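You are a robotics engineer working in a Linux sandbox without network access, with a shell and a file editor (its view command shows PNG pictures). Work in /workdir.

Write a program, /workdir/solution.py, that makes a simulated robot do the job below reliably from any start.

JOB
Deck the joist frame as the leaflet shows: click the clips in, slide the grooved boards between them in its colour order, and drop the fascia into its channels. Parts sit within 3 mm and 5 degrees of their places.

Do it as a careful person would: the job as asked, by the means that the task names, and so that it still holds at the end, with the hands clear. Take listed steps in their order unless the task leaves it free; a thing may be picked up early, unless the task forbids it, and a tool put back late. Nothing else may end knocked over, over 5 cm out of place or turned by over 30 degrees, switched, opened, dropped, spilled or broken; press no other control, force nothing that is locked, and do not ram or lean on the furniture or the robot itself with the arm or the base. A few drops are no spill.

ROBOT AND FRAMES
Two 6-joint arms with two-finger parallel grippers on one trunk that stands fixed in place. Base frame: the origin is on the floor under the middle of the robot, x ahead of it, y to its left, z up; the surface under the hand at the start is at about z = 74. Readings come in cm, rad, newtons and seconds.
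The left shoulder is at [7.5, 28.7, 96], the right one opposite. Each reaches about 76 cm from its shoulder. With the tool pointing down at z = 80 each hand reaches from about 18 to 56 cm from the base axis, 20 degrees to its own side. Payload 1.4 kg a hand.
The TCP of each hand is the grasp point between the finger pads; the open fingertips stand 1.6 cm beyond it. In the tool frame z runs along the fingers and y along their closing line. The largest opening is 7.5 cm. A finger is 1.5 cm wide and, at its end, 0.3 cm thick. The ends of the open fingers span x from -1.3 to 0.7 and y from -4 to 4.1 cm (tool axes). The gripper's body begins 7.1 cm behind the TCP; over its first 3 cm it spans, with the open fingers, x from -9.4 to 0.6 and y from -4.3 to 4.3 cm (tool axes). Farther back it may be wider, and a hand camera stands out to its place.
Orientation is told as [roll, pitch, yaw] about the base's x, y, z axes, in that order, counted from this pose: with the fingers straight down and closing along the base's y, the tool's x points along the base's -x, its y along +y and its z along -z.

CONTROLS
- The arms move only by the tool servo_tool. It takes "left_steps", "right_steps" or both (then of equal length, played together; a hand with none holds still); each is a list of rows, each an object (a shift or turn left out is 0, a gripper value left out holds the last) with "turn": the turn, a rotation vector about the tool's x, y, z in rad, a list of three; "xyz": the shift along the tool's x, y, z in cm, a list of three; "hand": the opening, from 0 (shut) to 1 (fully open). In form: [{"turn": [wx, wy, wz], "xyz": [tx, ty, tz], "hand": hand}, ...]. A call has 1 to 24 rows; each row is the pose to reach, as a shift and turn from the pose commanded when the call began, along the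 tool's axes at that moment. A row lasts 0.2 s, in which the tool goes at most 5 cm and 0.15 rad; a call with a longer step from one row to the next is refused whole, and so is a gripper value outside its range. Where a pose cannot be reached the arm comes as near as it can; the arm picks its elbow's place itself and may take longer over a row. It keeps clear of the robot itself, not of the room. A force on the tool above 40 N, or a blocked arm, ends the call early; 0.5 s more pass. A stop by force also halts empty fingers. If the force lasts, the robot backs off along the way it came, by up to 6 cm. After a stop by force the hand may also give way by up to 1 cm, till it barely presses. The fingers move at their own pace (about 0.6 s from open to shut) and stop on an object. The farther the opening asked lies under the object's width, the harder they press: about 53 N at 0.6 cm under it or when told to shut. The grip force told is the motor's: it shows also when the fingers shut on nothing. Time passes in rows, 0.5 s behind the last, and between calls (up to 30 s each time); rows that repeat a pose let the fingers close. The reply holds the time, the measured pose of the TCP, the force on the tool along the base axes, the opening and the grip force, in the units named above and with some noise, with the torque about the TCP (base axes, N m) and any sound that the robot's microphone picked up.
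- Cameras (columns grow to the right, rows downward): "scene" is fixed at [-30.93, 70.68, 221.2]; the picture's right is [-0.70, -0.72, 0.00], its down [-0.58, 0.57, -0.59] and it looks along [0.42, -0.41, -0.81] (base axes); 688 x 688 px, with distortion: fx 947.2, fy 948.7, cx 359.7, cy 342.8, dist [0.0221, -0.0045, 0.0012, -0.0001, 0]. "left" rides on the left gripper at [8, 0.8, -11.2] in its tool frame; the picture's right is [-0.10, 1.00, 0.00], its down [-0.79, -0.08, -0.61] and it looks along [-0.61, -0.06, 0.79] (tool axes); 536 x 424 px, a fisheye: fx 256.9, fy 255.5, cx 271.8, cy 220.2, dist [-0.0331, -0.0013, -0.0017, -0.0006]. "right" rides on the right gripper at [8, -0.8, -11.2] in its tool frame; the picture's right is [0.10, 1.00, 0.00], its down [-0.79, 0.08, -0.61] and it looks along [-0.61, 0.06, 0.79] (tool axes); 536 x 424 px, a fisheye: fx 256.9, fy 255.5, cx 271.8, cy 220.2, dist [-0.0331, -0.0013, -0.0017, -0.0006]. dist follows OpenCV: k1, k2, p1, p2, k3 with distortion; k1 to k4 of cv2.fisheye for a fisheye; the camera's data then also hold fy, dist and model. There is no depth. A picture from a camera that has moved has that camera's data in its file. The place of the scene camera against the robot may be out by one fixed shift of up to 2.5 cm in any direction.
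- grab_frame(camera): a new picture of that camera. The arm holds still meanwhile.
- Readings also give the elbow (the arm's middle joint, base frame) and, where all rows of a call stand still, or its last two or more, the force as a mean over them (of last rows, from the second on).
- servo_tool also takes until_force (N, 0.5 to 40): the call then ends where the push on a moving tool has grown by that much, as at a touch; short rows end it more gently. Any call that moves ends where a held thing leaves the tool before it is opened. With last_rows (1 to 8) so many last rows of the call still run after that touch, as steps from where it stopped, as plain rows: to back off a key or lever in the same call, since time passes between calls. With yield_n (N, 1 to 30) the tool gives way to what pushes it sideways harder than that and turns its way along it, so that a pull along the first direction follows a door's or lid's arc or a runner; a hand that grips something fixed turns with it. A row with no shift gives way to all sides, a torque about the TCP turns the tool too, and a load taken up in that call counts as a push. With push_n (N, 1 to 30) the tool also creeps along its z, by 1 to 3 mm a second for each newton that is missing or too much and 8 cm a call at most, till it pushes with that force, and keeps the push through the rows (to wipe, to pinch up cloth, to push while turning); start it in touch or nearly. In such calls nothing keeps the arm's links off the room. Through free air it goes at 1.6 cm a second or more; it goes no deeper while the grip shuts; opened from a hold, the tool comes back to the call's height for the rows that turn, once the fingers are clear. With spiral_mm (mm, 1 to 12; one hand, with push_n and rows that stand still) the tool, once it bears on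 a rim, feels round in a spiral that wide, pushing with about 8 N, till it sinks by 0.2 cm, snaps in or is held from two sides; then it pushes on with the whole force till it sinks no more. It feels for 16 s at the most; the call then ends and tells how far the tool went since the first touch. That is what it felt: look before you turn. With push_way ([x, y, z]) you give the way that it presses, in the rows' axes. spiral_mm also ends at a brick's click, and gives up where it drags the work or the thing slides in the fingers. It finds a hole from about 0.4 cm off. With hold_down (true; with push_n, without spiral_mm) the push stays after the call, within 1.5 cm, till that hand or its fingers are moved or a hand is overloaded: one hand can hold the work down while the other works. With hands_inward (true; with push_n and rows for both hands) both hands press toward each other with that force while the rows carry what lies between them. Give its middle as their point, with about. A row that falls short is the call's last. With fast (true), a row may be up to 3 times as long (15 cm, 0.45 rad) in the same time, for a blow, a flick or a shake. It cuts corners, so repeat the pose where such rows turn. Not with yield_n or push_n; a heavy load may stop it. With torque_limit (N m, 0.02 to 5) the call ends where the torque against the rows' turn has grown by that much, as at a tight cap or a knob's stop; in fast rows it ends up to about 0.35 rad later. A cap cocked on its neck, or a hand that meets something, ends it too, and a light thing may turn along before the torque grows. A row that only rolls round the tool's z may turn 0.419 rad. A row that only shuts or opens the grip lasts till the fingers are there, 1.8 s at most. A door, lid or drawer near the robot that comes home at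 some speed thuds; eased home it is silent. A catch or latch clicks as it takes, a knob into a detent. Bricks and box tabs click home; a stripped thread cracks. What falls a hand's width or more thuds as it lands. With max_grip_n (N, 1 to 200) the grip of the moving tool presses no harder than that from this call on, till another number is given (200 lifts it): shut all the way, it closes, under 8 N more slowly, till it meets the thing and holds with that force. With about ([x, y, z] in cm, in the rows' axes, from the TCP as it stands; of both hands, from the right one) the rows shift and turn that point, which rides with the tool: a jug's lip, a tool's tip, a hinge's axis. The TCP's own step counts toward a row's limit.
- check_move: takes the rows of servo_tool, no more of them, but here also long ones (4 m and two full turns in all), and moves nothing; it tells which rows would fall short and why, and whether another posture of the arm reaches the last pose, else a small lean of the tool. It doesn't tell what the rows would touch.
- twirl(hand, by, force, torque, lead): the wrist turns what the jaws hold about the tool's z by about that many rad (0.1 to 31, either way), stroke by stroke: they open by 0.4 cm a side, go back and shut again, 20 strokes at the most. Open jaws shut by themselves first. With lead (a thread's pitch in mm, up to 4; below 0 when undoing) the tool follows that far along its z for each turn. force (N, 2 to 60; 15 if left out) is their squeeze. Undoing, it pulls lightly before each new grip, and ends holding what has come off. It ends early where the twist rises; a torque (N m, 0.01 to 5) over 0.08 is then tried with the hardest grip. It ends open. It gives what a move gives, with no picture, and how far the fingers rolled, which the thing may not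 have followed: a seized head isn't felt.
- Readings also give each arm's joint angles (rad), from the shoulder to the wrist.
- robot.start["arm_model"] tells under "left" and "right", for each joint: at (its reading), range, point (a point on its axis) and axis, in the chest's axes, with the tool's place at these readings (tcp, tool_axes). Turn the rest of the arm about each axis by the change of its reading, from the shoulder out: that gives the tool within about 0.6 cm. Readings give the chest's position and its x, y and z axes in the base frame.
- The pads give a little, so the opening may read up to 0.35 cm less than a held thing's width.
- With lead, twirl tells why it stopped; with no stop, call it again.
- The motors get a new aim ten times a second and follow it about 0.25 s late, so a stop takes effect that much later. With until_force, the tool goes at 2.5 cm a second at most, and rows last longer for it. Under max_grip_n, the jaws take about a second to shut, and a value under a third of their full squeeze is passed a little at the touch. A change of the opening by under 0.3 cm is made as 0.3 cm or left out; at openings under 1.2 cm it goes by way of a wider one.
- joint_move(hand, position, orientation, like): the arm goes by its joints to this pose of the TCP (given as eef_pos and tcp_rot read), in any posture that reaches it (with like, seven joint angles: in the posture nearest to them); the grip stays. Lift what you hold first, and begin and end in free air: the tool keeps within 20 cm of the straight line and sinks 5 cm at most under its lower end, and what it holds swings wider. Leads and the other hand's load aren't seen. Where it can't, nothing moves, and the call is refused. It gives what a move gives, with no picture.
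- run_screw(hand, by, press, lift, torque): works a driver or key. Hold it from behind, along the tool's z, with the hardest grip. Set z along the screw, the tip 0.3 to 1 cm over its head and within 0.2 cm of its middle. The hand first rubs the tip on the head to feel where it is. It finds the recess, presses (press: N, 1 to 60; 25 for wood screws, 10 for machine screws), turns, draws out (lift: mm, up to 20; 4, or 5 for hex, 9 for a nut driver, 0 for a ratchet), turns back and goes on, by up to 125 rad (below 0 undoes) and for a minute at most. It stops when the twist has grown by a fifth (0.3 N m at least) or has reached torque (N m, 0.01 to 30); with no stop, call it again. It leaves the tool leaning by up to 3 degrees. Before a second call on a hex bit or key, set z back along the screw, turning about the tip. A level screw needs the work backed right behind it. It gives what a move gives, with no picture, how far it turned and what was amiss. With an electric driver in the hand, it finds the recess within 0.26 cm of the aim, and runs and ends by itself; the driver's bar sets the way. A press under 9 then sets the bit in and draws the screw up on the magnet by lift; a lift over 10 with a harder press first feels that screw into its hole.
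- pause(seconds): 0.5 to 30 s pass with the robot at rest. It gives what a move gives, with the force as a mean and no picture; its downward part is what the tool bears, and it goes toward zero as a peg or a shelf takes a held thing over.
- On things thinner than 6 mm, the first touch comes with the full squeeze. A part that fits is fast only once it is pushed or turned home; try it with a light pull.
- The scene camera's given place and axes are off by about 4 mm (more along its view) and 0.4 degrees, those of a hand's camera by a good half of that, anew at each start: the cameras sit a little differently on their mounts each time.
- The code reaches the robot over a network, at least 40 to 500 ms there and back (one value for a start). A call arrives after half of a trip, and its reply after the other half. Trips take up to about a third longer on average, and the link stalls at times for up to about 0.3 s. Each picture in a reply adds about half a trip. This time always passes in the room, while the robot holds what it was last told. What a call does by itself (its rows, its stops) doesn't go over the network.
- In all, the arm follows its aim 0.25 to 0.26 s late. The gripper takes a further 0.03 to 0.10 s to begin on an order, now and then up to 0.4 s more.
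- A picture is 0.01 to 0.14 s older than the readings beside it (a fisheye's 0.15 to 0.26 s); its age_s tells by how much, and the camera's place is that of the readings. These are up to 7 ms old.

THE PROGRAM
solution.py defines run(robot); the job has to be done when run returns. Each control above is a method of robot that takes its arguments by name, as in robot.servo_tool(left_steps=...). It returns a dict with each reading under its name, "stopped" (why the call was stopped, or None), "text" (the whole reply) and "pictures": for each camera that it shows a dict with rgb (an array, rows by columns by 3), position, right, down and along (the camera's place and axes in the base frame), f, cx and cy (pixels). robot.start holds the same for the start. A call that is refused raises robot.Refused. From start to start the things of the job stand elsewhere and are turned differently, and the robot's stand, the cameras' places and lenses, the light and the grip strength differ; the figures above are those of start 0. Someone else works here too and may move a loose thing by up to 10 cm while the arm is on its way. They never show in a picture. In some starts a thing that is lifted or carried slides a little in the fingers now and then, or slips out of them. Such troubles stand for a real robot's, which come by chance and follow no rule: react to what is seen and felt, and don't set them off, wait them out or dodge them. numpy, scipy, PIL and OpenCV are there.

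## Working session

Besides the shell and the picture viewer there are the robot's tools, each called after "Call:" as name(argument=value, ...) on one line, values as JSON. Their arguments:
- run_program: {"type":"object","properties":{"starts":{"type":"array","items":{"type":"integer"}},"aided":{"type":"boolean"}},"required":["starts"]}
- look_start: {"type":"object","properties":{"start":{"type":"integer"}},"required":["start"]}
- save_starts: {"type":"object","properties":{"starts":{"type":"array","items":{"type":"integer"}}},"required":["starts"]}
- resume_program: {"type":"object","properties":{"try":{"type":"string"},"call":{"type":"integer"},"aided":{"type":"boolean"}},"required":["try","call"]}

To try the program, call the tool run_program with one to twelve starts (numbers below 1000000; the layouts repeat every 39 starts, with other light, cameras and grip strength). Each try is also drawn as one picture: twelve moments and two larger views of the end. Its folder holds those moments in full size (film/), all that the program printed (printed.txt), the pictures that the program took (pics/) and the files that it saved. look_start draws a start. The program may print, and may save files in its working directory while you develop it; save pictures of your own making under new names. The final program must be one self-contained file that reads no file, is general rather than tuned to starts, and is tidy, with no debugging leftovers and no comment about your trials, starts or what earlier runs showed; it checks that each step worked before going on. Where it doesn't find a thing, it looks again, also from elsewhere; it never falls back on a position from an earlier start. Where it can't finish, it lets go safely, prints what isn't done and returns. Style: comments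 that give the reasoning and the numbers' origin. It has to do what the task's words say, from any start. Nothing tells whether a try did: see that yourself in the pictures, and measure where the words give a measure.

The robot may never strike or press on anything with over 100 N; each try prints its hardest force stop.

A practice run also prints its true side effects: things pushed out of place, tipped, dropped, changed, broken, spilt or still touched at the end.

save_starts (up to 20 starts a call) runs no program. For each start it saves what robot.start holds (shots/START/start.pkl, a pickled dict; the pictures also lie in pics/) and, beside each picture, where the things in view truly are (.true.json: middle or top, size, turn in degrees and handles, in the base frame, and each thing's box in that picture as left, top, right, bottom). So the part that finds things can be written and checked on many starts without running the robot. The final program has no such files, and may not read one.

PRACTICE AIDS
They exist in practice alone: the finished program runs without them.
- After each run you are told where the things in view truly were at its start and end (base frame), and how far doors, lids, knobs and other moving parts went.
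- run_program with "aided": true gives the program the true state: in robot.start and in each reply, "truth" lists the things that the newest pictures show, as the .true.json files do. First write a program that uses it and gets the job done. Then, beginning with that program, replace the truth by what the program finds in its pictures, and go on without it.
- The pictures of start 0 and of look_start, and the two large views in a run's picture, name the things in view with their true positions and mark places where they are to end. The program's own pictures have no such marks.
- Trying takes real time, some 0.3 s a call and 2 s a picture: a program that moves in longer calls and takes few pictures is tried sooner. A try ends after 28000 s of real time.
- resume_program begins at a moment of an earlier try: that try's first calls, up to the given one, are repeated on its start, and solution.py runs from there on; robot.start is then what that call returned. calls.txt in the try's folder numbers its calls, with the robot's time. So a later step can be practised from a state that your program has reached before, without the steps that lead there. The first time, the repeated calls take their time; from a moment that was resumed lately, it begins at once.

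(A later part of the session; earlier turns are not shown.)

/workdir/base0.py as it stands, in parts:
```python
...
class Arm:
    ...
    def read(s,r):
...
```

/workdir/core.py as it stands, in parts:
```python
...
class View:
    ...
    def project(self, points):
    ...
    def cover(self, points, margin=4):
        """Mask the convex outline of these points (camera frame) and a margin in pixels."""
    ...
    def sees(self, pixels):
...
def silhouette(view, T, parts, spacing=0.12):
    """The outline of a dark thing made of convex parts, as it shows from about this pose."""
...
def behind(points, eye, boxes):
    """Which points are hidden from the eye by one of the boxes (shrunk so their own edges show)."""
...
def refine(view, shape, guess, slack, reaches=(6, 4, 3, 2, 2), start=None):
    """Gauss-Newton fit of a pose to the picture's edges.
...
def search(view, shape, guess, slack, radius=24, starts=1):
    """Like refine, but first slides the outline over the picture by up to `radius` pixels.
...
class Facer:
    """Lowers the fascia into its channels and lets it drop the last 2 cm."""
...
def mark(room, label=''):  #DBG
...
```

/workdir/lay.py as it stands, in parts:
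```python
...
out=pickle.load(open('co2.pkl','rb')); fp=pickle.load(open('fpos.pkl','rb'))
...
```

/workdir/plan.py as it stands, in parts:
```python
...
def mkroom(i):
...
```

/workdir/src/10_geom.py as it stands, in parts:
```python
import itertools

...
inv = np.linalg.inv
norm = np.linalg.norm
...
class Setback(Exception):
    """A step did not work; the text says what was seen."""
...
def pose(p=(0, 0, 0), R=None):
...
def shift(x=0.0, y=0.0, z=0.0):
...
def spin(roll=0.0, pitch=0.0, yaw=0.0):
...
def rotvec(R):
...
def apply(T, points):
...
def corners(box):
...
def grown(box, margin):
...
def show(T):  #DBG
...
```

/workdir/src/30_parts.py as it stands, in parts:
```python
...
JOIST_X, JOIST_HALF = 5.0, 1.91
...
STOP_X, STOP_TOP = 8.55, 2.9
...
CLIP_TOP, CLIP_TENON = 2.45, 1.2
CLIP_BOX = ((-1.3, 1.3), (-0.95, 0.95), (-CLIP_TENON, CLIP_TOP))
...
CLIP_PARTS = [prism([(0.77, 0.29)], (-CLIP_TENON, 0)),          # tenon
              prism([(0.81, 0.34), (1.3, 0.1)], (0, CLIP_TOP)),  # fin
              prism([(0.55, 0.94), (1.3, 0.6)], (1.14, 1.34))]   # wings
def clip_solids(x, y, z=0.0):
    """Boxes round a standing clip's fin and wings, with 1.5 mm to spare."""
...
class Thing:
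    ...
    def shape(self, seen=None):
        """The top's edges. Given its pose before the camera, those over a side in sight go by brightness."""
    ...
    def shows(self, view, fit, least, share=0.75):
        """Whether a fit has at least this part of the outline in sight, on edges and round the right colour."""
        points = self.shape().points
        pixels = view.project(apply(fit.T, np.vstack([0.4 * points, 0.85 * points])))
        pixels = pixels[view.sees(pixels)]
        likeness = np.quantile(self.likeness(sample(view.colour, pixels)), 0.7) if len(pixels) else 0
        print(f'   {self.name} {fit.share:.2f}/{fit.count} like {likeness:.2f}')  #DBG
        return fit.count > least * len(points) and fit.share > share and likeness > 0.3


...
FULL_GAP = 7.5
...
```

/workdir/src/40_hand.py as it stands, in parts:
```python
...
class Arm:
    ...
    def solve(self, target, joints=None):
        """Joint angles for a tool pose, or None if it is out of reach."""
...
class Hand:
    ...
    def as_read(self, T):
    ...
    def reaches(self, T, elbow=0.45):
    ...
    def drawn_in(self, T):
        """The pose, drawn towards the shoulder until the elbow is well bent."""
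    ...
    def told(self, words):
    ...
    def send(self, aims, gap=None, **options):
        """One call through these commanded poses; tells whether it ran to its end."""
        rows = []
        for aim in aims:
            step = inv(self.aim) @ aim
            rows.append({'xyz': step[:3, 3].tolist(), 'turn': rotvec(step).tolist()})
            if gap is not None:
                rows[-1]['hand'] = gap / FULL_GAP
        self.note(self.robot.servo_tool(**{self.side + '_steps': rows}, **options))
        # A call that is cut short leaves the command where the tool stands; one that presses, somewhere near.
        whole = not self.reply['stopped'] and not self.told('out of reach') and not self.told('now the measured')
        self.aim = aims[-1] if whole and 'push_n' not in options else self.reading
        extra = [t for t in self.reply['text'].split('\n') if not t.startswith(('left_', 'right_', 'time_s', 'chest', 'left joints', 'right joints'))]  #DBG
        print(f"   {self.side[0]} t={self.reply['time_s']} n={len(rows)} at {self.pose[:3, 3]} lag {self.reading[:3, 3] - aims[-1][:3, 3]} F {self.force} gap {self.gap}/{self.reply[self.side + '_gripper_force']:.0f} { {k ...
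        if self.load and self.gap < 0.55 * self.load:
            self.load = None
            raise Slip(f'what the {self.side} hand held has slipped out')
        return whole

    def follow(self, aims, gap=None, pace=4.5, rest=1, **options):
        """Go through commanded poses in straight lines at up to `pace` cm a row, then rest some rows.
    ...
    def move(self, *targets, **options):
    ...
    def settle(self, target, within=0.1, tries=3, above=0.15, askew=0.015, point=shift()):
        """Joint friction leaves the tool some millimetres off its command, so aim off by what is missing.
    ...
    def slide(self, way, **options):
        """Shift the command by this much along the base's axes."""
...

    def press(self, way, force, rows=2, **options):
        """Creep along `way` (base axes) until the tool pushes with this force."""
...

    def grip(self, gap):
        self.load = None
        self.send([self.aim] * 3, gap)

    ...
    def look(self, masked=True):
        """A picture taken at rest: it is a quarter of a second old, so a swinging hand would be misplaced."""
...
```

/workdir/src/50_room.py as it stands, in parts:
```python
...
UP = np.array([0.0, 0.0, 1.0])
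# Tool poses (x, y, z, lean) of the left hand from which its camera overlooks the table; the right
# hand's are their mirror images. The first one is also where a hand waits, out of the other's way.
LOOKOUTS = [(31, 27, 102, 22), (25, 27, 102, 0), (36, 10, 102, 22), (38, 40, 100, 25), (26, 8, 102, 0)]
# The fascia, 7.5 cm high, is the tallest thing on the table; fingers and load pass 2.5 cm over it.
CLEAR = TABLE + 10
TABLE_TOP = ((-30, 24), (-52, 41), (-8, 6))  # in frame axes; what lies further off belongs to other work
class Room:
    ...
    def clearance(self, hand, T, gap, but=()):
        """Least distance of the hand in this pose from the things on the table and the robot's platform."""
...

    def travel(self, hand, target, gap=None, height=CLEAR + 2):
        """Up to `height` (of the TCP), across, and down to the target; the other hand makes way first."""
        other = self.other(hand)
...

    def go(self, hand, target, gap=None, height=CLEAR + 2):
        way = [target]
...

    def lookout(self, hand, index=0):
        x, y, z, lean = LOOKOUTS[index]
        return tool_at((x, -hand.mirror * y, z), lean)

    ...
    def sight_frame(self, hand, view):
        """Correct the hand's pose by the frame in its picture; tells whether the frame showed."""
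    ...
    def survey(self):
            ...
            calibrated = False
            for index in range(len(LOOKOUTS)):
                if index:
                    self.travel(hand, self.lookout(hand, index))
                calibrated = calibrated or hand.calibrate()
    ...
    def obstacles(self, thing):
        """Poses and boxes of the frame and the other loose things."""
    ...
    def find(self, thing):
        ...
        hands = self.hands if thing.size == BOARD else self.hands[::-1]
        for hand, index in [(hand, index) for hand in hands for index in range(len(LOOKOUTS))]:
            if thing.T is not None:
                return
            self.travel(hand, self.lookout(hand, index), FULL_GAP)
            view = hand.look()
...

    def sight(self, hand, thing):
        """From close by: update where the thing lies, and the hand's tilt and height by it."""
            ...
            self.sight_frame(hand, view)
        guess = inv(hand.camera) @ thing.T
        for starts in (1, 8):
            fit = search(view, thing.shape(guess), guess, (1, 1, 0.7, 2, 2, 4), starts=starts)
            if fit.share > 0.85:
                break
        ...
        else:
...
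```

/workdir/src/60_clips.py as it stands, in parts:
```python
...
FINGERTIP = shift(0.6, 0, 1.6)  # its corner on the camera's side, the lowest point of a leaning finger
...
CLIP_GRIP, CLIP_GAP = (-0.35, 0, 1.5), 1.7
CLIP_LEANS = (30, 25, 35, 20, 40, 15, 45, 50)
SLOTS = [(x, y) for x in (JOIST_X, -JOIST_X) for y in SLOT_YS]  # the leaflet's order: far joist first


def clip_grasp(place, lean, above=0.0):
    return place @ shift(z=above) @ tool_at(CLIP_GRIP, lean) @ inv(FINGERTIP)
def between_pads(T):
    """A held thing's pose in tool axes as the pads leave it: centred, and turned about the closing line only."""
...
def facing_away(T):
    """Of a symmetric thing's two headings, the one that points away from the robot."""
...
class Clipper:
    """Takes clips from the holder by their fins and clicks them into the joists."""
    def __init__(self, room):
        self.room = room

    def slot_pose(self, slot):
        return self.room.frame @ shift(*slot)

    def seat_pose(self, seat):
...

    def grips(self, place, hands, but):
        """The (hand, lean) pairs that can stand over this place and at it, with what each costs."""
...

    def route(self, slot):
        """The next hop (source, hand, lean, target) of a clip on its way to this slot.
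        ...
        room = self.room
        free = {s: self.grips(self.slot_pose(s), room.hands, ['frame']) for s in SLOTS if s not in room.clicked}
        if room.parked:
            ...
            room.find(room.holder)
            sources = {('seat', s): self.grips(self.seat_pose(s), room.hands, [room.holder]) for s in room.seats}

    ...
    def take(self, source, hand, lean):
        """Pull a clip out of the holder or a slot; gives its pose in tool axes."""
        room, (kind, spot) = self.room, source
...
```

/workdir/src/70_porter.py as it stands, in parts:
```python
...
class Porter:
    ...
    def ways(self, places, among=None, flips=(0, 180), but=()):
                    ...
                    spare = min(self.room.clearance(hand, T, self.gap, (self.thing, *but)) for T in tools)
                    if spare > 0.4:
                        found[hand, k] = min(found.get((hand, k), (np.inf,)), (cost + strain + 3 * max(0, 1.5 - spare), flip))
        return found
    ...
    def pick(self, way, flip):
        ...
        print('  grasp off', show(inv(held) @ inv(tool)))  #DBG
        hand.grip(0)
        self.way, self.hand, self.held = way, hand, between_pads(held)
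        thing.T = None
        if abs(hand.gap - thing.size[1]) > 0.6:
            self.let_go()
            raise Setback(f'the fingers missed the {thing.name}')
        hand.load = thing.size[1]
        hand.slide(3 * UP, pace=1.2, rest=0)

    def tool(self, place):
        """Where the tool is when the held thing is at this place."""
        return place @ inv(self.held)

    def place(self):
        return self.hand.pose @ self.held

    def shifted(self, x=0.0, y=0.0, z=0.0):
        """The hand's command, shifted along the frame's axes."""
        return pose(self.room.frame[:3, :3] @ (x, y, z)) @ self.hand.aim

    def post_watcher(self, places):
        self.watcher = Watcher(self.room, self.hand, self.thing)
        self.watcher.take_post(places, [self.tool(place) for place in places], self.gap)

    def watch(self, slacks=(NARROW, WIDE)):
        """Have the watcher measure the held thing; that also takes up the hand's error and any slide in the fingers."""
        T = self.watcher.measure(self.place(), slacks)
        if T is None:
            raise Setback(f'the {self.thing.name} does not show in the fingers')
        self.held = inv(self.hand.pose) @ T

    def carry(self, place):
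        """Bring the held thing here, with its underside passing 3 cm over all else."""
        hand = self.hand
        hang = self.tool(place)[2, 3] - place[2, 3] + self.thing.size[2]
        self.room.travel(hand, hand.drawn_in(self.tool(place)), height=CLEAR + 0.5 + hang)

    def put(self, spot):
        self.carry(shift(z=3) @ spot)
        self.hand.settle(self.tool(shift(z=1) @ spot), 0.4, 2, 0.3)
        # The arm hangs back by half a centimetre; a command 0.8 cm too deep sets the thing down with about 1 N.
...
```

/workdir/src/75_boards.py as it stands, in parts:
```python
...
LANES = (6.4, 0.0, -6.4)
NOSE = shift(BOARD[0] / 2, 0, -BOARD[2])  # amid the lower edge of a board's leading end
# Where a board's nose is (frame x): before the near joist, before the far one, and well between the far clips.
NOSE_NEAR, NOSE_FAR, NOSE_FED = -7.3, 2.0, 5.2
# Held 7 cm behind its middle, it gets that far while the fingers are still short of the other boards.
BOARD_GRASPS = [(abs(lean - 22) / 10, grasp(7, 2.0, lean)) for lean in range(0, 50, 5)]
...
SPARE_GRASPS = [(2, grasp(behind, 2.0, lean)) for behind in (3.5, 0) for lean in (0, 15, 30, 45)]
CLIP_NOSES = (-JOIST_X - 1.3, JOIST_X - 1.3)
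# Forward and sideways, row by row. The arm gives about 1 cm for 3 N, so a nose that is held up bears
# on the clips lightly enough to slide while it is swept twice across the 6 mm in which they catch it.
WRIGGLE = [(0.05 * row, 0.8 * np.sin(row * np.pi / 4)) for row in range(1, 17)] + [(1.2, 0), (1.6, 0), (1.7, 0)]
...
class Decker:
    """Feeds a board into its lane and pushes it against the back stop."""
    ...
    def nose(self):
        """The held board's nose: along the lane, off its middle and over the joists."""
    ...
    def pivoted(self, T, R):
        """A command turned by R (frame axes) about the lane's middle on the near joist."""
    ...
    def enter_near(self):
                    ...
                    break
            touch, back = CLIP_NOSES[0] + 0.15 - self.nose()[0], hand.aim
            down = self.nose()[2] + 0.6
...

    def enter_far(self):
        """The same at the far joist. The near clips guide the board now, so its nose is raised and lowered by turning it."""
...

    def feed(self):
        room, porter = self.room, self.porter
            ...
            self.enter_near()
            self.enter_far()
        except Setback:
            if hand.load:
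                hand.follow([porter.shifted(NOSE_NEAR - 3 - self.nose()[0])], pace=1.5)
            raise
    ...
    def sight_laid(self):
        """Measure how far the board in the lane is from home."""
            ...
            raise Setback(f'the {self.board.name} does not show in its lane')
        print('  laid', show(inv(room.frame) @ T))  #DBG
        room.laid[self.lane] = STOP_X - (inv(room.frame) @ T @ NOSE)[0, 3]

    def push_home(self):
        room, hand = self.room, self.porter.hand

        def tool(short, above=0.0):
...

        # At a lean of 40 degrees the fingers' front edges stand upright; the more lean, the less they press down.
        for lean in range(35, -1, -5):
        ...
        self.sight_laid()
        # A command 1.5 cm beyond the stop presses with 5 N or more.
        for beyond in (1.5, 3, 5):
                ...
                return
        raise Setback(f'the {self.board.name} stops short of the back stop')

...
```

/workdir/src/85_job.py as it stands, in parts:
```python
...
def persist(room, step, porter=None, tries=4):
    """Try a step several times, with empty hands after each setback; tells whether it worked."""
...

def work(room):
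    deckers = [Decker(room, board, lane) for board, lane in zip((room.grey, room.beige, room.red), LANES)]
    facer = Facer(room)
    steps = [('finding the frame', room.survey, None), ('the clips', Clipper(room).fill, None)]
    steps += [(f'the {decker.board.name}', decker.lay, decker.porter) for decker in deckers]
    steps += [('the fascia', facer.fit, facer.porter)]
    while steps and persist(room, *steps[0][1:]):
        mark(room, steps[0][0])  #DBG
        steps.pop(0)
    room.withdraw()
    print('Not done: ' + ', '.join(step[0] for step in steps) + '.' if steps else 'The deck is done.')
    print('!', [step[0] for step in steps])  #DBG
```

```bash
cd /workdir && python - <<'EOF'
def sub(p,a,b,n=1):
    s=open(p).read(); assert a in s,(p,a); open(p,'w').write(s.replace(a,b) if n==0 else s.replace(a,b,n))
def cut(p,a,b,new):
    s=open(p).read(); i=s.index(a); j=s.index(b,i) if b else len(s); open(p,'w').write(s[:i]+new+s[j:])
p='src/40_hand.py'
cut(p,"    def press(self","    def grip(","")
sub(p,'''        # A call that is cut short leaves the command where the tool stands; one that presses, somewhere near.''','''        # A call that is cut short leaves the command where the tool stands.''')
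sub(p,"if whole and 'push_n' not in options else","if whole else")
p='src/50_room.py'
sub(p,'''# hand's are their mirror images. The first one is also where a hand waits, out of the other's way.
''','''# hand's are their mirror images. An idle hand waits further out, so that the other can reach across the middle.
''')
sub(p,'''(26, 8, 102, 0)]
''','''(26, 8, 102, 0)]
ASIDE = (28, 45, 102, 15)
''')
cut(p,"    def travel(self","    def go(self",'''    def in_sight(self, hand, T, thing, place):
        """How much of the outline of a thing at this place the others leave in sight of a hand at T."""
        points, eye = apply(place, thing.shape().points), (T @ hand.mount)[:3, 3]
        hidden = [behind(apply(inv(other), points), apply(inv(other), eye), [grown(box, 0.6)]) for other, box in self.obstacles(thing)]
        return 1 - np.any(hidden, 0).mean()

    def travel(self, hand, target, gap=None, height=CLEAR + 2):
        """Up to `height` (of the TCP), across, and down to the target; the other hand makes way first."""
        other = self.other(hand)
        aside = self.lookout(other, ASIDE)
        if norm(other.pose[:3, 3] - aside[:3, 3]) > 4:
            self.go(other, aside)
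        self.go(hand, target, gap, height)

''')
sub(p,'''    def lookout(self, hand, index=0):
        x, y, z, lean = LOOKOUTS[index]''','''    def lookout(self, hand, where=LOOKOUTS[0]):
        x, y, z, lean = where''')
sub(p,'''            for index in range(len(LOOKOUTS)):
                if index:
                    self.travel(hand, self.lookout(hand, index))''','''            for where in LOOKOUTS:
                if where != LOOKOUTS[0]:
                    self.travel(hand, self.lookout(hand, where))''')
sub(p,'''        for hand, index in [(hand, index) for hand in hands for index in range(len(LOOKOUTS))]:''','''        for hand, where in itertools.product(hands, LOOKOUTS):''')
sub(p,"self.travel(hand, self.lookout(hand, index), FULL_GAP)","self.travel(hand, self.lookout(hand, where), FULL_GAP)")
sub(p,'''        guess = inv(hand.camera) @ thing.T
        for starts in (1, 8):
            fit = search(view, thing.shape(guess)''','''        guess = inv(hand.camera) @ thing.T
        view.blocks = [(inv(hand.camera) @ T, [grown(box, 0.3)]) for T, box in self.obstacles(thing)]
        for starts in (1, 8):
            fit = search(view, thing.shape(guess)''')
p='src/30_parts.py'
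sub(p,'''        pixels = view.project(apply(fit.T, np.vstack([0.4 * points, 0.85 * points])))
        pixels = pixels[view.sees(pixels)]
''','''        inner = apply(fit.T, np.vstack([0.4 * points, 0.85 * points]))
        pixels = view.project(inner[view.shows(inner)])
''')
p='src/70_porter.py'
sub(p,'''                    if spare > 0.4:
''','''                    if spare > 0.4 and (but or self.room.in_sight(hand, shift(z=3) @ tools[0], self.thing, places[0]) > 0.6):
''')
p='src/60_clips.py'
sub(p,'''far joist first
''','''far joist first
# The tenon has about a millimetre of play, as much as the arm's aim strays. After two misses, aim off by that.
AIMS_OFF = [(0, 0), (0, 0), (0, 0.1), (0, -0.1), (0.12, 0), (-0.12, 0)]
''')
sub(p,'''        self.room = room

    def slot_pose''','''        self.room = room
        self.hand = self.held = self.origin = self.target = None

    def slot_pose''')
cut(p,"    def grips(self","    def route(",'''    def grips(self, place, on):
        """The (hand, lean) pairs that can stand over this place `on` holder or frame and at it, with what each costs."""
        room, costs = self.room, {}
        for hand, lean in itertools.product(room.hands, CLIP_LEANS):
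            low = clip_grasp(place, lean)
            if room.clearance(hand, low, CLIP_GAP, [on]) > 1.2 and hand.reaches(low) and hand.reaches(shift(z=3.5) @ low) and \\
                    (on == 'frame' or room.in_sight(hand, shift(z=1.5) @ low, on, on.T) > 0.75):
                # Much lean flattens the camera's view, a stretched arm is soft, and far across it crowds the other.
                costs[hand, lean] = abs(lean - 28) / 10 + 6 * max(0, 1.0 - hand.arm.solve(hand.as_read(low))[2]) + \\
                    0.1 * max(0, hand.mirror * place[1, 3] - 5)
        return costs

''')
sub(p,"self.grips(self.slot_pose(s), room.hands, ['frame'])","self.grips(self.slot_pose(s), 'frame')")
sub(p,"self.grips(self.seat_pose(s), room.hands, [room.holder])","self.grips(self.seat_pose(s), room.holder)")
sub(p,'''        """Pull a clip out of the holder or a slot; gives its pose in tool axes."""''','''        """Pull a clip out of the holder or a slot, and note its pose in tool axes."""''')
cut(p,"        hand.grip(0)\n",None,'''        hand.grip(0)
        try:
            sight()
            if not 0.35 < hand.gap < 0.9:
                raise Setback('the fingers missed the fin')
        except Setback:
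            self.let_go(hand)
            raise
        self.hand, self.held, self.origin = hand, between_pads(inv(hand.pose) @ place()), hand.pose
        print('  held', show(self.held), 'tip', show(inv(self.held) @ FINGERTIP))  #DBG
        hand.load = hand.gap
        (room.seats if kind == 'seat' else room.parked).remove(spot)
        room.holder.solids = [box for seat in room.seats for box in clip_solids(*seat)]
        hand.slide(3 * UP, pace=0.9, rest=0)

    def let_go(self, hand):
        hand.grip(CLIP_GAP)
        hand.slide(3 * UP - hand.pose[:3, 2], pace=1.5)

    def sight_held(self, place):
        """Picture of frame and held clip: corrects the hand and the clip's pose in it, and gives that from this place."""
        hand = self.hand
        view, guess = hand.look(), inv(hand.mount) @ self.held
        fit = refine(view, silhouette(view, guess, CLIP_PARTS), guess, (0.08, 0.03, 0.08, 0.5, 2, 0.5), (4, 3, 2, 2))
        print(f'   clip {fit.share:.2f}/{fit.count} moved {show(inv(guess) @ fit.T)}')  #DBG
        if fit.share > 0.6:
            self.held = hand.mount @ fit.T
        view.cover(apply(inv(hand.mount) @ self.held, corners(CLIP_BOX)), 2)
        if not self.room.sight_frame(hand, view):
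            raise Setback('the frame does not show')
        return self.offset(place)

    def offset(self, place):
        print('  clip at', show(inv(place) @ self.hand.pose @ self.held))  #DBG
        return (inv(place) @ self.hand.pose @ self.held)[:3, 3]

    def set(self, slot, click):
        """Stand the held clip in a slot, and push it home if it is to stay there."""
        room, hand = self.room, self.hand
        room.travel(hand, hand.drawn_in(self.slot_pose(slot) @ shift(z=4.5) @ inv(self.held)), height=CLEAR + 4)
        self.sight_held(self.slot_pose(slot))
        for aim_off in AIMS_OFF:
            place = self.slot_pose(slot) @ shift(*aim_off)
            for _ in range(3):
                hand.settle(place @ shift(z=CLIP_TENON + 0.45) @ inv(self.held), 0.08)
                off = self.sight_held(place)
                if norm(off[:2]) < 0.12:
                    break
            # Unclicked, the clip stands 0.2 cm high. On the rim, this command makes a push of about 6 N.
            hand.slide(-(off[2] + 0.3) * UP, pace=0.5)
            if self.offset(place)[2] < 0.7:
                break
            print('! rim')  #DBG
            hand.slide(3.5 * UP, pace=1)
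        else:
            raise Setback('the clip does not find its slot')
        snapped = False
        for force in (22, 30):  # it takes 15 to 18 N
            if click and not snapped:
                hand.send([shift(z=-0.5 * row) @ hand.aim for row in range(1, 25)], until_force=force)
                snapped = hand.told('snap')
        (room.clicked if snapped else room.parked).append(slot)
        self.let_go(hand)

    def fit(self, slot):
        for _ in range(4):
            if not (self.hand and self.hand.load):
                source, hand, lean, self.target = self.route(slot)
                print('HOP', source, hand.side, lean, self.target)  #DBG
                self.take(source, hand, lean)
            self.set(self.target, self.target == slot)
            if slot in self.room.clicked:
                return
        raise Setback('the clip does not click')

    def put_back(self):
        if self.hand and self.hand.load:
            self.room.travel(self.hand, shift(z=4) @ self.origin, height=CLEAR + 4)
            self.hand.settle(shift(z=1) @ self.origin)
            self.let_go(self.hand)


''')
p='src/75_boards.py'
sub(p,'''# Where a board's nose is (frame x): before the near joist, before the far one, and well between the far clips.
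NOSE_NEAR, NOSE_FAR, NOSE_FED = -7.3, 2.0, 5.2
''','''# Where a board's nose is (frame x): before the near joist, before the far one, and on that at the clips' wings.
NOSE_NEAR, NOSE_FAR, NOSE_FED = -7.3, 2.0, 3.7
''')
sub(p,"CLIP_NOSES = (-JOIST_X - 1.3, JOIST_X - 1.3)\n","NEAR_WINGS = -JOIST_X - 1.3\n")
sub(p,"CLIP_NOSES[0]","NEAR_WINGS",0)
cut(p,"    def enter_far(","    def feed(",'''    def reach_ledge(self):
        """Bring the nose over the far joist's edge. The near clips guide the board now, so it is raised by turning it."""
        porter, hand = self.porter, self.porter.hand
        for rise in (1.8, 2.6, 3.2):
            hand.follow([porter.shifted(NOSE_FAR - self.nose()[0])], pace=1.5)
            for _ in range(3):
                porter.watch()
                if self.nose()[2] > 1.2:
                    raise Setback(f'the {self.board.name} rides on top of the wings')
                miss = pose(R=(spin(pitch=-rise) @ inv(porter.place()) @ self.room.frame)[:3, :3])
                print('  miss', show(miss))  #DBG
                if norm(rotvec(miss)[1:]) < 0.015:
                    break
                hand.follow([self.pivoted(hand.aim, miss)], pace=0.3)
            hand.follow([porter.shifted(NOSE_FED + 0.3 - self.nose()[0])], pace=0.6)
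            porter.watch()
            if self.nose()[0] > NOSE_FED - 0.35:
                return
            print('! ledge missed')  #DBG
            hand.follow([porter.shifted(-4)], pace=1)
        raise Setback(f'the {self.board.name} does not get onto the far joist')

''')
sub(p,"self.enter_far()","self.reach_ledge()")
sub(p,"NOSE_NEAR - 3 - self.nose()[0]","NOSE_NEAR - 1.5 - self.nose()[0]")
sub(p,'''    def push_home(self):
''','''    def push_home(self):
        """Let go, the board lies flat and turns freely, so the far clips' tapered fins can centre its nose."""
''')
cut(p,"        # A command 1.5 cm beyond","        raise Setback(f'the {self.board.name} stops short",'''        entered = STOP_X - JOIST_X  # how short of home it is once its nose is past the tapers
        # A command 1.5 cm beyond the stop presses with 5 N or more.
        for sweep, beyond in ((0, 1.5), (1, 1.5), (-1.4, 3), (1.8, 3), (-1.8, 5)):
            hand.settle(tool(room.laid[self.lane] + 1.0), 0.3, 2, 0.3)
            if room.laid[self.lane] > entered:
                # A nose that has caught is swept across the gap by dragging the tail sideways.
                touch = short() - room.laid[self.lane] + 0.8
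                hand.send([porter.shifted(touch * part) for part in (0.3, 0.7, 1)] +
                          [porter.shifted(touch + x, sweep * y, 0.1 * x) for x, y in WRIGGLE])
            if short() < entered:
                hand.slide((tool(-beyond) - hand.pose)[:3, 3], pace=0.8)
            room.laid[self.lane] = np.clip(short(), 0, room.laid[self.lane])
            hand.move(tool(room.laid[self.lane] + 1.0), tool(room.laid[self.lane] + 2, 4), pace=3, rest=2)
            self.sight_laid()
            if room.laid[self.lane] < 0.15:
                return
            print('! push again', room.laid[self.lane])  #DBG
''')
sub(p,"        room, hand = self.room, self.porter.hand\n","        room, porter, hand = self.room, self.porter, self.porter.hand\n")
sub(p,'''        # At a lean of 40''','''        def short():
            return (inv(room.frame) @ (tool(0) - hand.pose))[0, 3]

        # At a lean of 40''')
sub(p,"        print('  laid', show(inv(room.frame) @ T))  #DBG","        print('  laid', show(inv(room.frame @ shift(y=self.lane)) @ T @ NOSE))  #DBG")
p='src/85_job.py'
cut(p,"def work(room):",None,'''def work(room):
    clipper, facer = Clipper(room), Facer(room)
    deckers = [Decker(room, board, lane) for board, lane in zip((room.grey, room.beige, room.red), LANES)]
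    steps = [('finding the frame', room.survey, None)]
    steps += [(f'clip {k + 1}', functools.partial(clipper.fit, slot), None) for k, slot in enumerate(SLOTS)]
    steps += [(f'the {decker.board.name}', decker.lay, decker.porter) for decker in deckers]
    steps += [('the fascia', facer.fit, facer.porter)]
    steps = [step for step in steps if step[0] not in room.__dict__.setdefault('done', [])]  #DBG
    while steps and persist(room, *steps[0][1:]):
        room.done.append(steps[0][0]); mark(room, steps[0][0])  #DBG
        steps.pop(0)
    persist(room, clipper.put_back)
    persist(room, room.withdraw)
    print('Not done: ' + ', '.join(step[0] for step in steps) + '.' if steps else 'The deck is done.')
    print('!', [step[0] for step in steps][:1])  #DBG


''')
sub('src/10_geom.py','import itertools','import functools\nimport itertools')
sub('src/40_hand.py','''        if self.load and self.gap''','''        if self.told('heard') and not self.told('heard: snap'): print('!', self.reply['time_s'], [t for t in extra if 'heard' in t])  #DBG
        if self.load and self.gap''')
EOF
./build.sh x8.py && cat > plan2.py <<'EOF'
from plan import *
import io,contextlib
for i in map(int,sys.argv[1:]):
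    room=mkroom(i); out=[]; t0=time.time()
    if room.holder.T is None: print(i,'no holder'); continue
    room.holder.T=facing_away(room.holder.T)
    c=Clipper(room)
    with contextlib.redirect_stdout(io.StringIO()):
      try:
        for slot in SLOTS:
            while slot not in room.clicked:
                (kind,spot),hand,lean,target=c.route(slot)
                (room.seats if kind=='seat' else room.parked).remove(spot)
                (room.clicked if target==slot else room.parked).append(target)
                out.append(f'{hand.side[0]}{lean}'+('' if target==slot else '>'))
      except Setback as e: out.append(str(e))
    print(i,room.frame[:2,3],' '.join(out),f'{time.time()-t0:.0f}s',flush=True)
EOF
(python plan2.py $(seq 0 2 38) > v/p0.txt &  python plan2.py $(seq 1 2 37) > v/p1.txt; wait); cat v/p0.txt v/p1.txt | sort -n
```

```text
0 [53.3  5. ] r30> l30 r30> l30 r30> r40 r30 r30> l30 r35 r30 r25 6s
1 [53.3  5. ] l50 r30> l30 r30> r40 r30 r30> l30 r35 r30 r30 6s
2 [48.3  0. ] r45 r35 r30 r30 r30 r30 r30 r30 5s
3 [43.3  5. ] l30 l30 r30 r30 r30 r30 r30 r30 4s
4 no holder
5 [43.3 10. ] l30 l30 r30 r30 l35 r30 r30 r30 5s
6 [43.3  0. ] r35 r30 r30 r30 r30 r30 r30 r30 6s
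7 [53.3 10. ] r30> l30 r30> l30 r50 r40 r30> l30 r30> l30 r30 r30 7s
8 [53.3  5. ] r30> l30 r30> l30 r40 r30 r30> l30 r35 r30 r30 6s
9 [48.3 15. ] r35> l30 r35> l30 r50 r35 r30> l30 r30> l30 r30 r30 8s
10 [58.3  5. ] r30> l35 r30> l40 r30> l45 r45 r30> l30 r30> l30 r30 r30 8s
11 no holder
12 [53.3  5. ] r30> l30 r30> l30 r30> r40 r30 r30> l30 r25> l30 r20 r15 7s
13 [48.3  5. ] l35 r45 r30 r30 r40 r30 r30 r30 4s
14 [43.3  5. ] l30 r35 r30 r30 r30 r30 r30 r30 6s
15 [43.3 -5. ] r30 r30 r30 r30 r30 r30 r30 r30 5s
16 [53.3 -5. ] r45 r35 r30 r30 r30 r30 r30 r30 5s
17 [53.3  0. ] r50 r45 r35 r30 r35 r30 r30 r30 5s
18 no holder
19 no holder
20 [43.3  5. ] l25 r30 r30 r30 r30 r25 r25 r20 4s
21 [48.3 -5. ] r35 r30 r30 r30 r30 r30 r30 r30 5s
22 [43.3  0. ] r35 r30 r30 r30 r30 r30 r30 r30 6s
23 [43.3  5. ] r30> l30 r35 r30 r30 r30 r30 r30 r30 5s
24 [43.3  0. ] r35 r30 r30 r30 r30 r30 r30 r30 4s
25 [53.3  0. ] r50 r45 r35 r30 r35 r30 r30 r30 6s
26 [48.3 15. ] l30 l30 l30 l30 l25 l30 r30 r20 5s
27 [53.3  5. ] r40> l35 r30> l30 r30> r40 r30 r30> l30 r35 r30 r30 6s
28 [48.3 -5. ] r35 r30 r30 r30 r30 r30 r30 r30 6s
29 [43.3 10. ] l30 l30 r30 r30 r30> l30 r30 r30 r30 6s
30 [43.3 10. ] l30 l30 r30 r30 r30> l30 r30 r30 r30 5s
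31 [43.3 10. ] l35 r45 r30 r30 r30> l30 r30 r30 r30 5s
32 [53.3  0. ] r50 r45 r35 r30 r35 r30 r30 r30 4s
33 [53.3  5. ] l50 r30> l30 r30> r40 r30 r30> l30 r35 r30 r30 5s
34 [48.3 10. ] l30 l40 r40 r30 r30> l30 r35 r30 r30 5s
35 [43.3  0. ] r35 r30 r30 r30 r30 r30 r25 r25 4s
36 [43.3 -5. ] r30 r30 r30 r30 r30 r30 r30 r30 4s
37 [43.3 15. ] l30 l30 l30 r30 l40 l45 r30 r30 6s
38 [53.3  0. ] r50 r30> r45 r35 r30 r35 r30 r30 r30 5s
```

Call:
run_program(starts=[3,11,21,15], aided=true)

```text
start 3: the program ran to its end; ended at 112 s after 83 calls; force stops 0; side effects: none; picture: runs/023_start3/film.png
truly, at the start (base frame, cm): grey grooved board middle [47.0, 27.7, 75.2], turned -82.0 degrees; beige grooved board middle [51.9, 38.5, 75.2], turned -93.0 degrees; red grooved board middle [25.1, 28.2, 75.2], turned -22.0 degrees; white fascia board middle [23.6, -23.0, 77.7], turned -80.0 degrees; black deck clip middle [33.1, -13.5, 76.6], turned -86.0 degrees; black deck clip middle [33.3, -17.2, 76.6], turned -86.0 degrees; black deck clip middle [33.6, -21.0, 76.6], turned -86.0 degrees; black deck clip middle [33.9, -24.8, 76.6], turned -86.0 degrees; black deck clip middle [38.1, -13.1, 76.6], turned -86.0 degrees; black deck clip middle [38.3, -16.9, 76.6], turned -86.0 degrees; black deck clip middle [38.6, -20.7, 76.6], turned -86.0 degrees; black deck clip middle [38.9, -24.5, 76.6], turned -86.0 degrees; clip holder middle [36.0, -19.0, 75.0], turned -86.0 degrees; deck leaflet middle [67.2, -4.3, 87.3], turned -89.0 degrees
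truly, at the end (base frame, cm): grey grooved board middle [47.0, 27.7, 75.2], turned -82.0 degrees; beige grooved board middle [51.9, 38.5, 75.2], turned -93.0 degrees; red grooved board middle [25.1, 28.2, 75.2], turned -22.0 degrees; white fascia board middle [23.6, -23.0, 77.7], turned -80.0 degrees; black deck clip middle [48.2, 14.6, 79.6], turned -90.0 degrees; black deck clip middle [33.4, -17.0, 76.6], turned -87.0 degrees; black deck clip middle [33.6, -20.9, 76.6], turned -86.0 degrees; black deck clip middle [33.9, -24.6, 76.6], turned -86.0 degrees; black deck clip middle [38.1, -12.9, 76.6], turned -86.0 degrees; black deck clip middle [38.3, -16.7, 76.6], turned -86.0 degrees; black deck clip middle [38.6, -20.5, 76.6], turned -86.0 degrees; black deck clip middle [38.8, -24.3, 76.6], turned -86.0 degrees; clip holder middle [36.0, -18.8, 75.0], turned -86.0 degrees; orange border piece middle [37.2, 53.9, 75.1], turned -1.0 degrees; folded blue t-shirt middle [34.7, -60.2, 77.1], turned -89.0 degrees; folded blue t-shirt middle [35.0, -59.8, 75.0], turned -91.0 degrees
! 50.3 61.6 the clip holder is not where it was
! 50.3 76.1 the clip holder is not where it was
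! 50.3 92.0 the clip holder is not where it was
! 50.3 107.2 the clip holder is not where it was
! ['clip 2']
 27 pics 126s

start 11: the program ran to its end; ended at 790 s after 454 calls; force stops 0; side effects: none; picture: runs/023_start11/film.png
truly, at the start (base frame, cm): grey grooved board middle [63.3, 19.1, 75.2], turned -89.0 degrees; beige grooved board middle [62.1, 28.2, 75.2], turned -77.0 degrees; red grooved board middle [40.1, 16.9, 75.2], turned 21.0 degrees; white fascia board middle [38.4, -32.1, 77.7], turned -67.0 degrees; black deck clip middle [51.4, -29.6, 76.6], turned -88.0 degrees; black deck clip middle [51.5, -33.4, 76.6], turned -88.0 degrees; black deck clip middle [51.6, -37.2, 76.6], turned -88.0 degrees; black deck clip middle [51.7, -41.0, 76.6], turned -88.0 degrees; black deck clip middle [56.4, -29.5, 76.6], turned -88.0 degrees; black deck clip middle [56.5, -33.3, 76.6], turned -88.0 degrees; black deck clip middle [56.6, -37.1, 76.6], turned -88.0 degrees; black deck clip middle [56.7, -40.9, 76.6], turned -88.0 degrees; folded blue t-shirt middle [49.8, -70.2, 77.1], turned -89.0 degrees; folded blue t-shirt middle [50.1, -69.8, 75.0], turned -91.0 degrees
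truly, at the end (base frame, cm): grey grooved board middle [58.2, 1.5, 80.2], turned -90.0 degrees; beige grooved board middle [58.2, -4.9, 80.2], turned -90.0 degrees; red grooved board middle [53.2, -11.4, 80.2], turned 91.0 degrees; white fascia board middle [38.4, -32.1, 77.7], turned -67.0 degrees; black deck clip middle [63.2, 4.6, 79.6], turned -89.0 degrees; black deck clip middle [63.2, -1.8, 79.6], turned -91.0 degrees; black deck clip middle [63.2, -14.6, 79.6], turned -90.0 degrees; black deck clip middle [53.2, -14.6, 79.6], turned -90.0 degrees; black deck clip middle [63.2, -8.2, 79.6], turned -91.0 degrees; black deck clip middle [53.2, 4.6, 79.6], turned -90.0 degrees; black deck clip middle [53.2, -1.8, 79.6], turned -90.0 degrees; black deck clip middle [53.2, -8.2, 79.6], turned -90.0 degrees; clip holder middle [53.4, -35.2, 75.0], turned -88.0 degrees; orange border piece middle [52.2, 43.9, 75.1], turned -1.0 degrees; brown border piece middle [52.2, 50.5, 75.1], turned 1.0 degrees
! rim
! rim
! rim
! rim
! rim
! rim
! rim
! rim
! 88.4 281.2 the clip does not find its slot
! 525.9 510.4 the fingers missed the grey board
! 533.0 528.5 the left arm was stopped on its way
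! 742.9 732.2 the left arm was stopped on its way
! 756.9 753.6 the left arm was stopped on its way
! 770.1 766.9 the left arm was stopped on its way
! 783.3 780.2 the left arm was stopped on its way
! ['the red board']
 122 pics 790s

start 21: the program ran to its end; ended at 771 s after 447 calls; force stops 0; side effects: none; picture: runs/023_start21/film.png
truly, at the start (base frame, cm): grey grooved board middle [56.7, 18.4, 75.2], turned -86.0 degrees; beige grooved board middle [61.2, 28.3, 75.2], turned -83.0 degrees; red grooved board middle [31.5, 12.5, 75.2], turned 18.0 degrees; white fascia board middle [34.9, -20.6, 77.7], turned -62.0 degrees; black deck clip middle [52.5, -29.8, 76.6], turned -116.0 degrees; black deck clip middle [50.8, -33.2, 76.6], turned -116.0 degrees; black deck clip middle [49.1, -36.6, 76.6], turned -116.0 degrees; black deck clip middle [47.4, -40.0, 76.6], turned -116.0 degrees; black deck clip middle [57.0, -32.0, 76.6], turned -116.0 degrees; black deck clip middle [55.3, -35.4, 76.6], turned -116.0 degrees; black deck clip middle [53.6, -38.8, 76.6], turned -116.0 degrees; black deck clip middle [51.9, -42.2, 76.6], turned -116.0 degrees; folded blue t-shirt middle [39.7, -70.2, 77.1], turned -89.0 degrees; folded blue t-shirt middle [40.0, -69.8, 75.0], turned -91.0 degrees; clip holder middle [52.2, -36.0, 75.0], turned -116.0 degrees
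truly, at the end (base frame, cm): grey grooved board middle [48.3, 1.4, 80.2], turned -90.0 degrees; beige grooved board middle [48.3, -5.1, 80.2], turned -90.0 degrees; red grooved board middle [48.3, -11.3, 80.2], turned -90.0 degrees; white fascia board middle [33.5, -4.9, 77.7], turned 90.0 degrees; black deck clip middle [53.2, -1.8, 79.6], turned -90.0 degrees; black deck clip middle [53.2, -8.2, 79.6], turned -90.0 degrees; black deck clip middle [53.2, -14.6, 79.6], turned -90.0 degrees; black deck clip middle [53.2, 4.6, 79.6], turned -90.0 degrees; black deck clip middle [43.2, 4.6, 79.6], turned -90.0 degrees; black deck clip middle [43.2, -1.8, 79.6], turned -90.0 degrees; black deck clip middle [43.2, -8.2, 79.6], turned -90.0 degrees; black deck clip middle [43.2, -14.6, 79.6], turned -91.0 degrees; orange border piece middle [42.2, 43.9, 75.1], turned -1.0 degrees; clip holder middle [51.3, -35.8, 75.0], turned -117.0 degrees; brown border piece middle [42.2, 50.5, 75.1], turned 1.0 degrees; brown border piece middle [42.2, 57.1, 75.1], turned 1.0 degrees
! 14.7 27.8 the clip holder is not where it was
! rim
! rim
! rim
! rim
! rim
! rim
! 466.6 452.9 what the left hand held has slipped out
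! 689.5 681.7 the frame does not show
! 725.9 721.2 the fascia is not where it was
! 744.8 740.0 the fascia is not where it was
! 763.1 758.3 the fascia is not where it was
! ['the fascia']
 122 pics 779s

start 15: the program ran to its end; ended at 461 s after 324 calls; force stops 0; side effects: none; picture: runs/023_start15/film.png
truly, at the start (base frame, cm): grey grooved board middle [52.3, 16.8, 75.2], turned -98.0 degrees; beige grooved board middle [52.1, 29.4, 75.2], turned -89.0 degrees; red grooved board middle [25.5, 16.5, 75.2], turned -30.0 degrees; white fascia board middle [20.8, -22.6, 77.7], turned -100.0 degrees; black deck clip middle [33.5, -28.6, 76.6], turned -63.0 degrees; black deck clip middle [35.3, -31.9, 76.6], turned -63.0 degrees; black deck clip middle [37.0, -35.3, 76.6], turned -63.0 degrees; black deck clip middle [38.7, -38.7, 76.6], turned -63.0 degrees; black deck clip middle [38.0, -26.3, 76.6], turned -63.0 degrees; black deck clip middle [39.7, -29.7, 76.6], turned -63.0 degrees; black deck clip middle [41.5, -33.1, 76.6], turned -63.0 degrees; black deck clip middle [43.2, -36.4, 76.6], turned -63.0 degrees; clip holder middle [38.4, -32.5, 75.0], turned -63.0 degrees; deck leaflet middle [66.4, -14.4, 87.3], turned -98.0 degrees; folded blue t-shirt middle [34.7, -70.2, 77.1], turned -89.0 degrees
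truly, at the end (base frame, cm): grey grooved board middle [43.2, 1.4, 80.2], turned -90.0 degrees; beige grooved board middle [43.2, -5.0, 80.2], turned -90.0 degrees; red grooved board middle [25.5, 16.5, 75.2], turned -30.0 degrees; white fascia board middle [21.9, -31.7, 77.7], turned -90.0 degrees; black deck clip middle [48.2, 4.6, 79.6], turned -90.0 degrees; black deck clip middle [48.2, -1.8, 79.6], turned -90.0 degrees; black deck clip middle [48.2, -8.2, 79.6], turned -90.0 degrees; black deck clip middle [48.2, -14.6, 79.6], turned -90.0 degrees; black deck clip middle [38.2, 4.6, 79.6], turned -90.0 degrees; black deck clip middle [38.2, -1.8, 79.6], turned -90.0 degrees; black deck clip middle [38.2, -8.2, 79.6], turned -90.0 degrees; black deck clip middle [38.2, -14.6, 79.6], turned -90.0 degrees; orange border piece middle [37.2, 43.9, 75.1], turned -1.0 degrees; brown border piece middle [37.2, 50.5, 75.1], turned 1.0 degrees; orange border piece middle [53.2, 43.9, 75.1], turned -1.0 degrees; brown border piece middle [37.2, 57.1, 75.1], turned 1.0 degrees
! rim
! rim
! rim
! rim
! rim
! rim
! 446.7 453.2 the red board is not where it was
! 455.7 456.6 the right arm was stopped on its way
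! 455.7 457.4 the right arm was stopped on its way
! 455.7 458.2 the right arm was stopped on its way
! 455.7 459.0 the right arm was stopped on its way
! 455.7 459.8 the right arm was stopped on its way
! 455.7 460.5 the right arm was stopped on its way
! 455.7 461.4 the right arm was stopped on its way
! ['the red board']
 92 pics 520s
```

```bash
cd /workdir && cat > ctx.sh <<'EOF'
#!/bin/bash
# usage: ctx.sh run pattern nth before after [keepmoves]
f=$(ls -d /workdir/runs/${1}* | tail -1)/trace.txt
n=$(grep -n -- "$2" $f | sed -n ${3:-1}p | cut -d: -f1)
sed -n "$((n-${4:-12})),$((n+${5:-0}))p" $f | sed -e 's/ \+/ /g' -e 's/\[ /[/g' -e 's/ \]/]/g' | awk '/^ ?pic /{p=$2; next} {if(p!=""){printf "#%s",p; p=""} print}' | cut -c1-${W:-200}
EOF
chmod +x ctx.sh; ./ctx.sh 023_start3 Setback 1 16; echo; ./ctx.sh 023_start21 Setback 1 16; echo; W=260 ./ctx.sh 023_start11 Setback 2 18 ; W=300 ./ctx.sh 023_start11 Setback 3 3;  W=300 ./ctx.sh 023_start11 Setback 4 12; W=300 ./ctx.sh 023_start15 Setback 1 6 8
```

```text
 l t=50.3 n=17 at [27.8 44.76 101.98] lag [-0.2 -0.24 -0.02] F [-0.5 -0.5 -1.3] gap 1.65/0 
 r t=53.9 n=15 at [33.45 -16.76 84.17] lag [0.27 -0.27 -0.01] F [0.6 0.1 0.5] gap 1.68/0 
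#11 clip holder 1.00/126 like 0.80
 at [35.63 -18.09 76.] [0. 0. 4.69] twist [-4. 1.09 -0.95] moved [-1.09 0.18 0.18] [0.29 1.19 0.32]
 r t=55.7 n=5 at [32.3 -16.55 81.06] lag [0.22 -0.38 0.06] F [-0.2 -0.1 1.5] gap 1.68/0 
#12 clip holder 1.00/94 like 0.77
 at [35.55 -18.03 76.] [0. 0. 4.47] twist [-4.1 1.02 -0.96] moved [-0.09 0.08 -0.] [0.1 0.06 -0.22]
 r t=57.0 n=3 at [32.41 -16.4 79.21] lag [0.34 -0.4 0.08] F [0.1 0.1 1.1] gap 1.68/0 
 grasp off [-0.21 -0.04 1.53] [-179.89 30.5 -179.9]
 r t=58.3 n=3 at [32.41 -16.23 79.23] lag [0.34 -0.23 0.1] F [0. -0.4 0.] gap 0.57/50 
#13 clip holder 1.00/39 like 0.64
 r t=59.8 n=3 at [32.4 -16.3 79.18] lag [0.33 -0.3 0.05] F [-1.3 -0.1 0.4] gap 1.65/0 
 r t=61.6 n=6 at [31.56 -16.51 82.55] lag [-0. -0.47 -0.44] F [1.9 1.9 -1.8] gap 1.65/0 
Setback: the clip holder is not where it was.

 r t=17.8 n=12 at [48.59 -36.11 84.37] lag [0.02 0.11 0.21] F [-0.5 0.2 0.7] gap 1.72/0 
#4 clip holder 0.97/104 like 0.78
 at [52.16 -36.15 76.] [0. 0. -26.78] twist [1.24 0.82 -0.85] moved [-0.03 -0.37 0.08] [-0.64 -0.28 -0.25]
 r t=19.8 n=5 at [48.57 -36.55 81.05] lag [0.21 -0.07 0.31] F [-0.2 -0.4 1.4] gap 1.72/0 
 r t=20.9 n=2 at [48.28 -36.41 80.81] lag [0.11 -0.11 0.16] F [1.3 0.4 0.] gap 1.72/0 
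#5 clip holder 1.00/73 like 0.70
 at [52.13 -36.05 76.] [0. 0. -26.52] twist [1.08 0.88 -0.85] moved [-0.08 0.11 0.03] [0.17 0.01 0.26]
 r t=22.6 n=3 at [48.35 -36.28 79.22] lag [0.1 -0.1 0.23] F [0.8 0.2 0.6] gap 1.72/0 
 grasp off [-0.36 -0. 1.56] [-179.74 35. 179.93]
 r t=24.1 n=3 at [48.32 -36.23 79.15] lag [0.07 -0.05 0.16] F [-1.4 -0.9 -0.8] gap 0.55/56 
#6 clip holder 1.00/52 like 0.95
 r t=25.9 n=3 at [48.33 -36.27 79.13] lag [0.08 -0.09 0.14] F [0.6 -1.3 0.9] gap 1.65/0 
 r t=27.8 n=6 at [47.43 -36. 82.38] lag [-0.3 -0.09 -0.43] F [-0.7 -0.8 -0.1] gap 1.65/0 
Setback: the clip holder is not where it was.

 l t=514.2 n=15 at [56.42 19.12 81.94] lag [0.12 0.07 -0.27] F [-0.3 -0.2 -0.5] gap 7.08/0 
#88 grey board 0.94/125 like 0.94
 at [69.63 16.3 76.5] [0. 0. -1.84] twist [-1.7 -3.69 -2.14] moved [6.45 -2.9 0.22] [0.27 -0.62 -2.71]
 l t=516.5 n=9 at [59.18 17.81 79.58] lag [-3.35 1.37 0.1] F [0.1 0.1 0.1] gap 7.08/0 ["left hand out of reach, approached as far as the arm can: row 5 (row 5: the arm can't take that pose from this posture; short by 1.2 cm and 0.0 rad)"]
 swinging 0.8608520427000097
#89 grey board 0.98/134 like 0.88
 at [68.66 16.56 76.5] [0. 0. -1.78] twist [-2.13 -6.5 -2.17] moved [-1.56 0.31 -2.02] [0.39 2.82 0.07]
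 l t=519.4 n=4 at [59.65 17.68 80.47] lag [-1.78 0.85 0.7] F [2.2 -0.2 -3.1] gap 7.08/0 ["left hand out of reach, approached as far as the arm can: row 1 (row 1: the arm can't take that pose from this posture; short by 0.5 cm and 0.0 rad)"]
#90 grey board 0.98/129 like 0.83
 at [69.82 16.39 76.5] [0. 0. -1.82] twist [-1.05 -3.22 -2.17] moved [1.72 -0.31 2.18] [-1.03 -3.29 -0.01]
 l t=520.9 n=6 at [60.61 17.48 81.17] lag [-2.23 0.87 4.97] F [-2.1 0.4 2.1] gap 7.08/0 ["left hand out of reach, approached as far as the arm can: row 2 (row 2: the arm can't take that pose from this posture; short by 1.4 cm and 0.017 rad)"]
 grasp off [-2.26 0.98 5.14] [-0.71 -1.43 1.44]
 l t=522.7 n=3 at [58.76 17.93 77.92] lag [-1.85 0.45 -3.25] F [1. 0.2 -0.2] gap 0.0/37 
 l t=524.5 n=3 at [59.41 17.72 78.68] lag [-1.2 0.24 -2.49] F [0.5 -0.1 0.] gap 7.08/0 
 l t=525.9 n=7 at [59.25 17.76 80.06] lag [-1.36 0.28 -6.11] F [1.2 0.3 -0.7] gap 7.08/0 ["left hand out of reach, approached as far as the arm can: row 3 (row 3: the arm can't take that pose from this posture; short by 1.3 cm and 0.0 rad)"]
Setback: the fingers missed the grey board.
! 525.9 510.4 the fingers missed the grey board
 r t=528.5 n=9 at [30.99 -26.83 102.21] lag [-0.01 0.17 0.21] F [-0.5 -0.7 -0.4] gap 7.44/0 
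 l t=533.0 n=16 at [30.55 27.08 100.6] lag [-0.45 0.08 -1.4] F [-1.8 0. -2.9] gap 7.08/0 ['stops so far: 1', 'stopped in row 16 (left hand): the arm was blocked; the commanded pose is now the measured one']
Setback: the left arm was stopped on its way.
 nose [2.37 0.14 0.16] [0. -1.95 -0.22]
 miss [0. 0. 0.] [-0. 0.15 0.22]
 nose [2.37 0.14 0.16] [0. -1.95 -0.22]
 l t=737.2 n=6 at [47.1 -10.63 81.79] lag [-0.85 0.44 -1.22] F [-0.9 1.1 -0.8] gap 5.57/51 ['stops so far: 1']
#121 frame 1.00/69 offset [-0.12 0.12 0.05] twist [1.18 -2.18 -0.2]
 watch 0.81/124 off [-0.06 0.02 0.] [0.18 -0.11 -0.11]
 nose [3.57 0.21 0.22] [0.43 -1.71 -0.33]
 nose [3.57 0.21 0.22] [0.43 -1.71 -0.33]
 l t=739.3 n=3 at [47.43 -10.94 81.95] lag [-0.52 0.13 -1.06] F [0.2 0.2 -1.1] gap 6.17/0 ['stops so far: 1']
 l t=741.3 n=6 at [46.01 -11.11 86.01] lag [0.06 -0.04 -1.] F [1. -0.9 -0.3] gap 6.17/0 ['stops so far: 1']
 l t=742.9 n=11 at [44.31 -10.5 84.73] lag [2.69 0.73 -0.67] F [1.7 -1.6 -1.1] gap 3.36/0 ["left hand out of reach, approached as far as the arm can: row 4 (row 4: the arm can't take that pose from this posture; short by 0.7 cm and 0.14 rad)", 'stops so far: 1']
Setback: the left arm was stopped on its way.
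#90 red board 1.00/107 like 0.40
 at [25.71 17.01 76.5] [0. 0. 60.14] twist [-2.9 -1.29 -2.87] moved [0.02 0.03 0.02] [0.27 0.22 -0.01]
 r t=453.2 n=3 at [22.81 10.93 80.14] lag [0.29 -0.53 1.04] F [-0.3 0.3 -0.1] gap 7.1/0 ["right hand out of reach, approached as far as the arm can: row 1 (row 1: the arm would meet the robot's body; short by 0.6 cm and 0.017 rad)"]
#91 red board 1.00/106 like 0.29
Setback: the red board is not where it was.
! 446.7 453.2 the red board is not where it was
 l t=455.7 n=9 at [30.9 27.09 101.84] lag [-0.1 0.09 -0.16] F [-0.8 -0.6 -0.2] gap 7.5/0 
 r t=456.6 n=20 at [22.73 10.69 81.68] lag [-8.27 37.69 -20.32] F [-0.8 -0.1 -1.2] gap 7.1/0 ['right hand out of reach, approached as far as the arm can: row 2 (row 2: the arm would meet the other arm; short by 2.0 cm and 0.0 rad)']
Setback: the right arm was stopped on its way.
! 455.7 456.6 the right arm was stopped on its way
 r t=457.4 n=19 at [22.74 10.71 81.68] lag [-8.26 37.71 -20.32] F [0.5 -0.5 -0.4] gap 7.1/0 ['right hand out of reach, approached as far as the arm can: row 1 (row 1: the arm would meet the other arm; short by 2.2 cm and 0.0 rad)']
Setback: the right arm was stopped on its way.
! 455.7 457.4 the right arm was stopped on its way
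```

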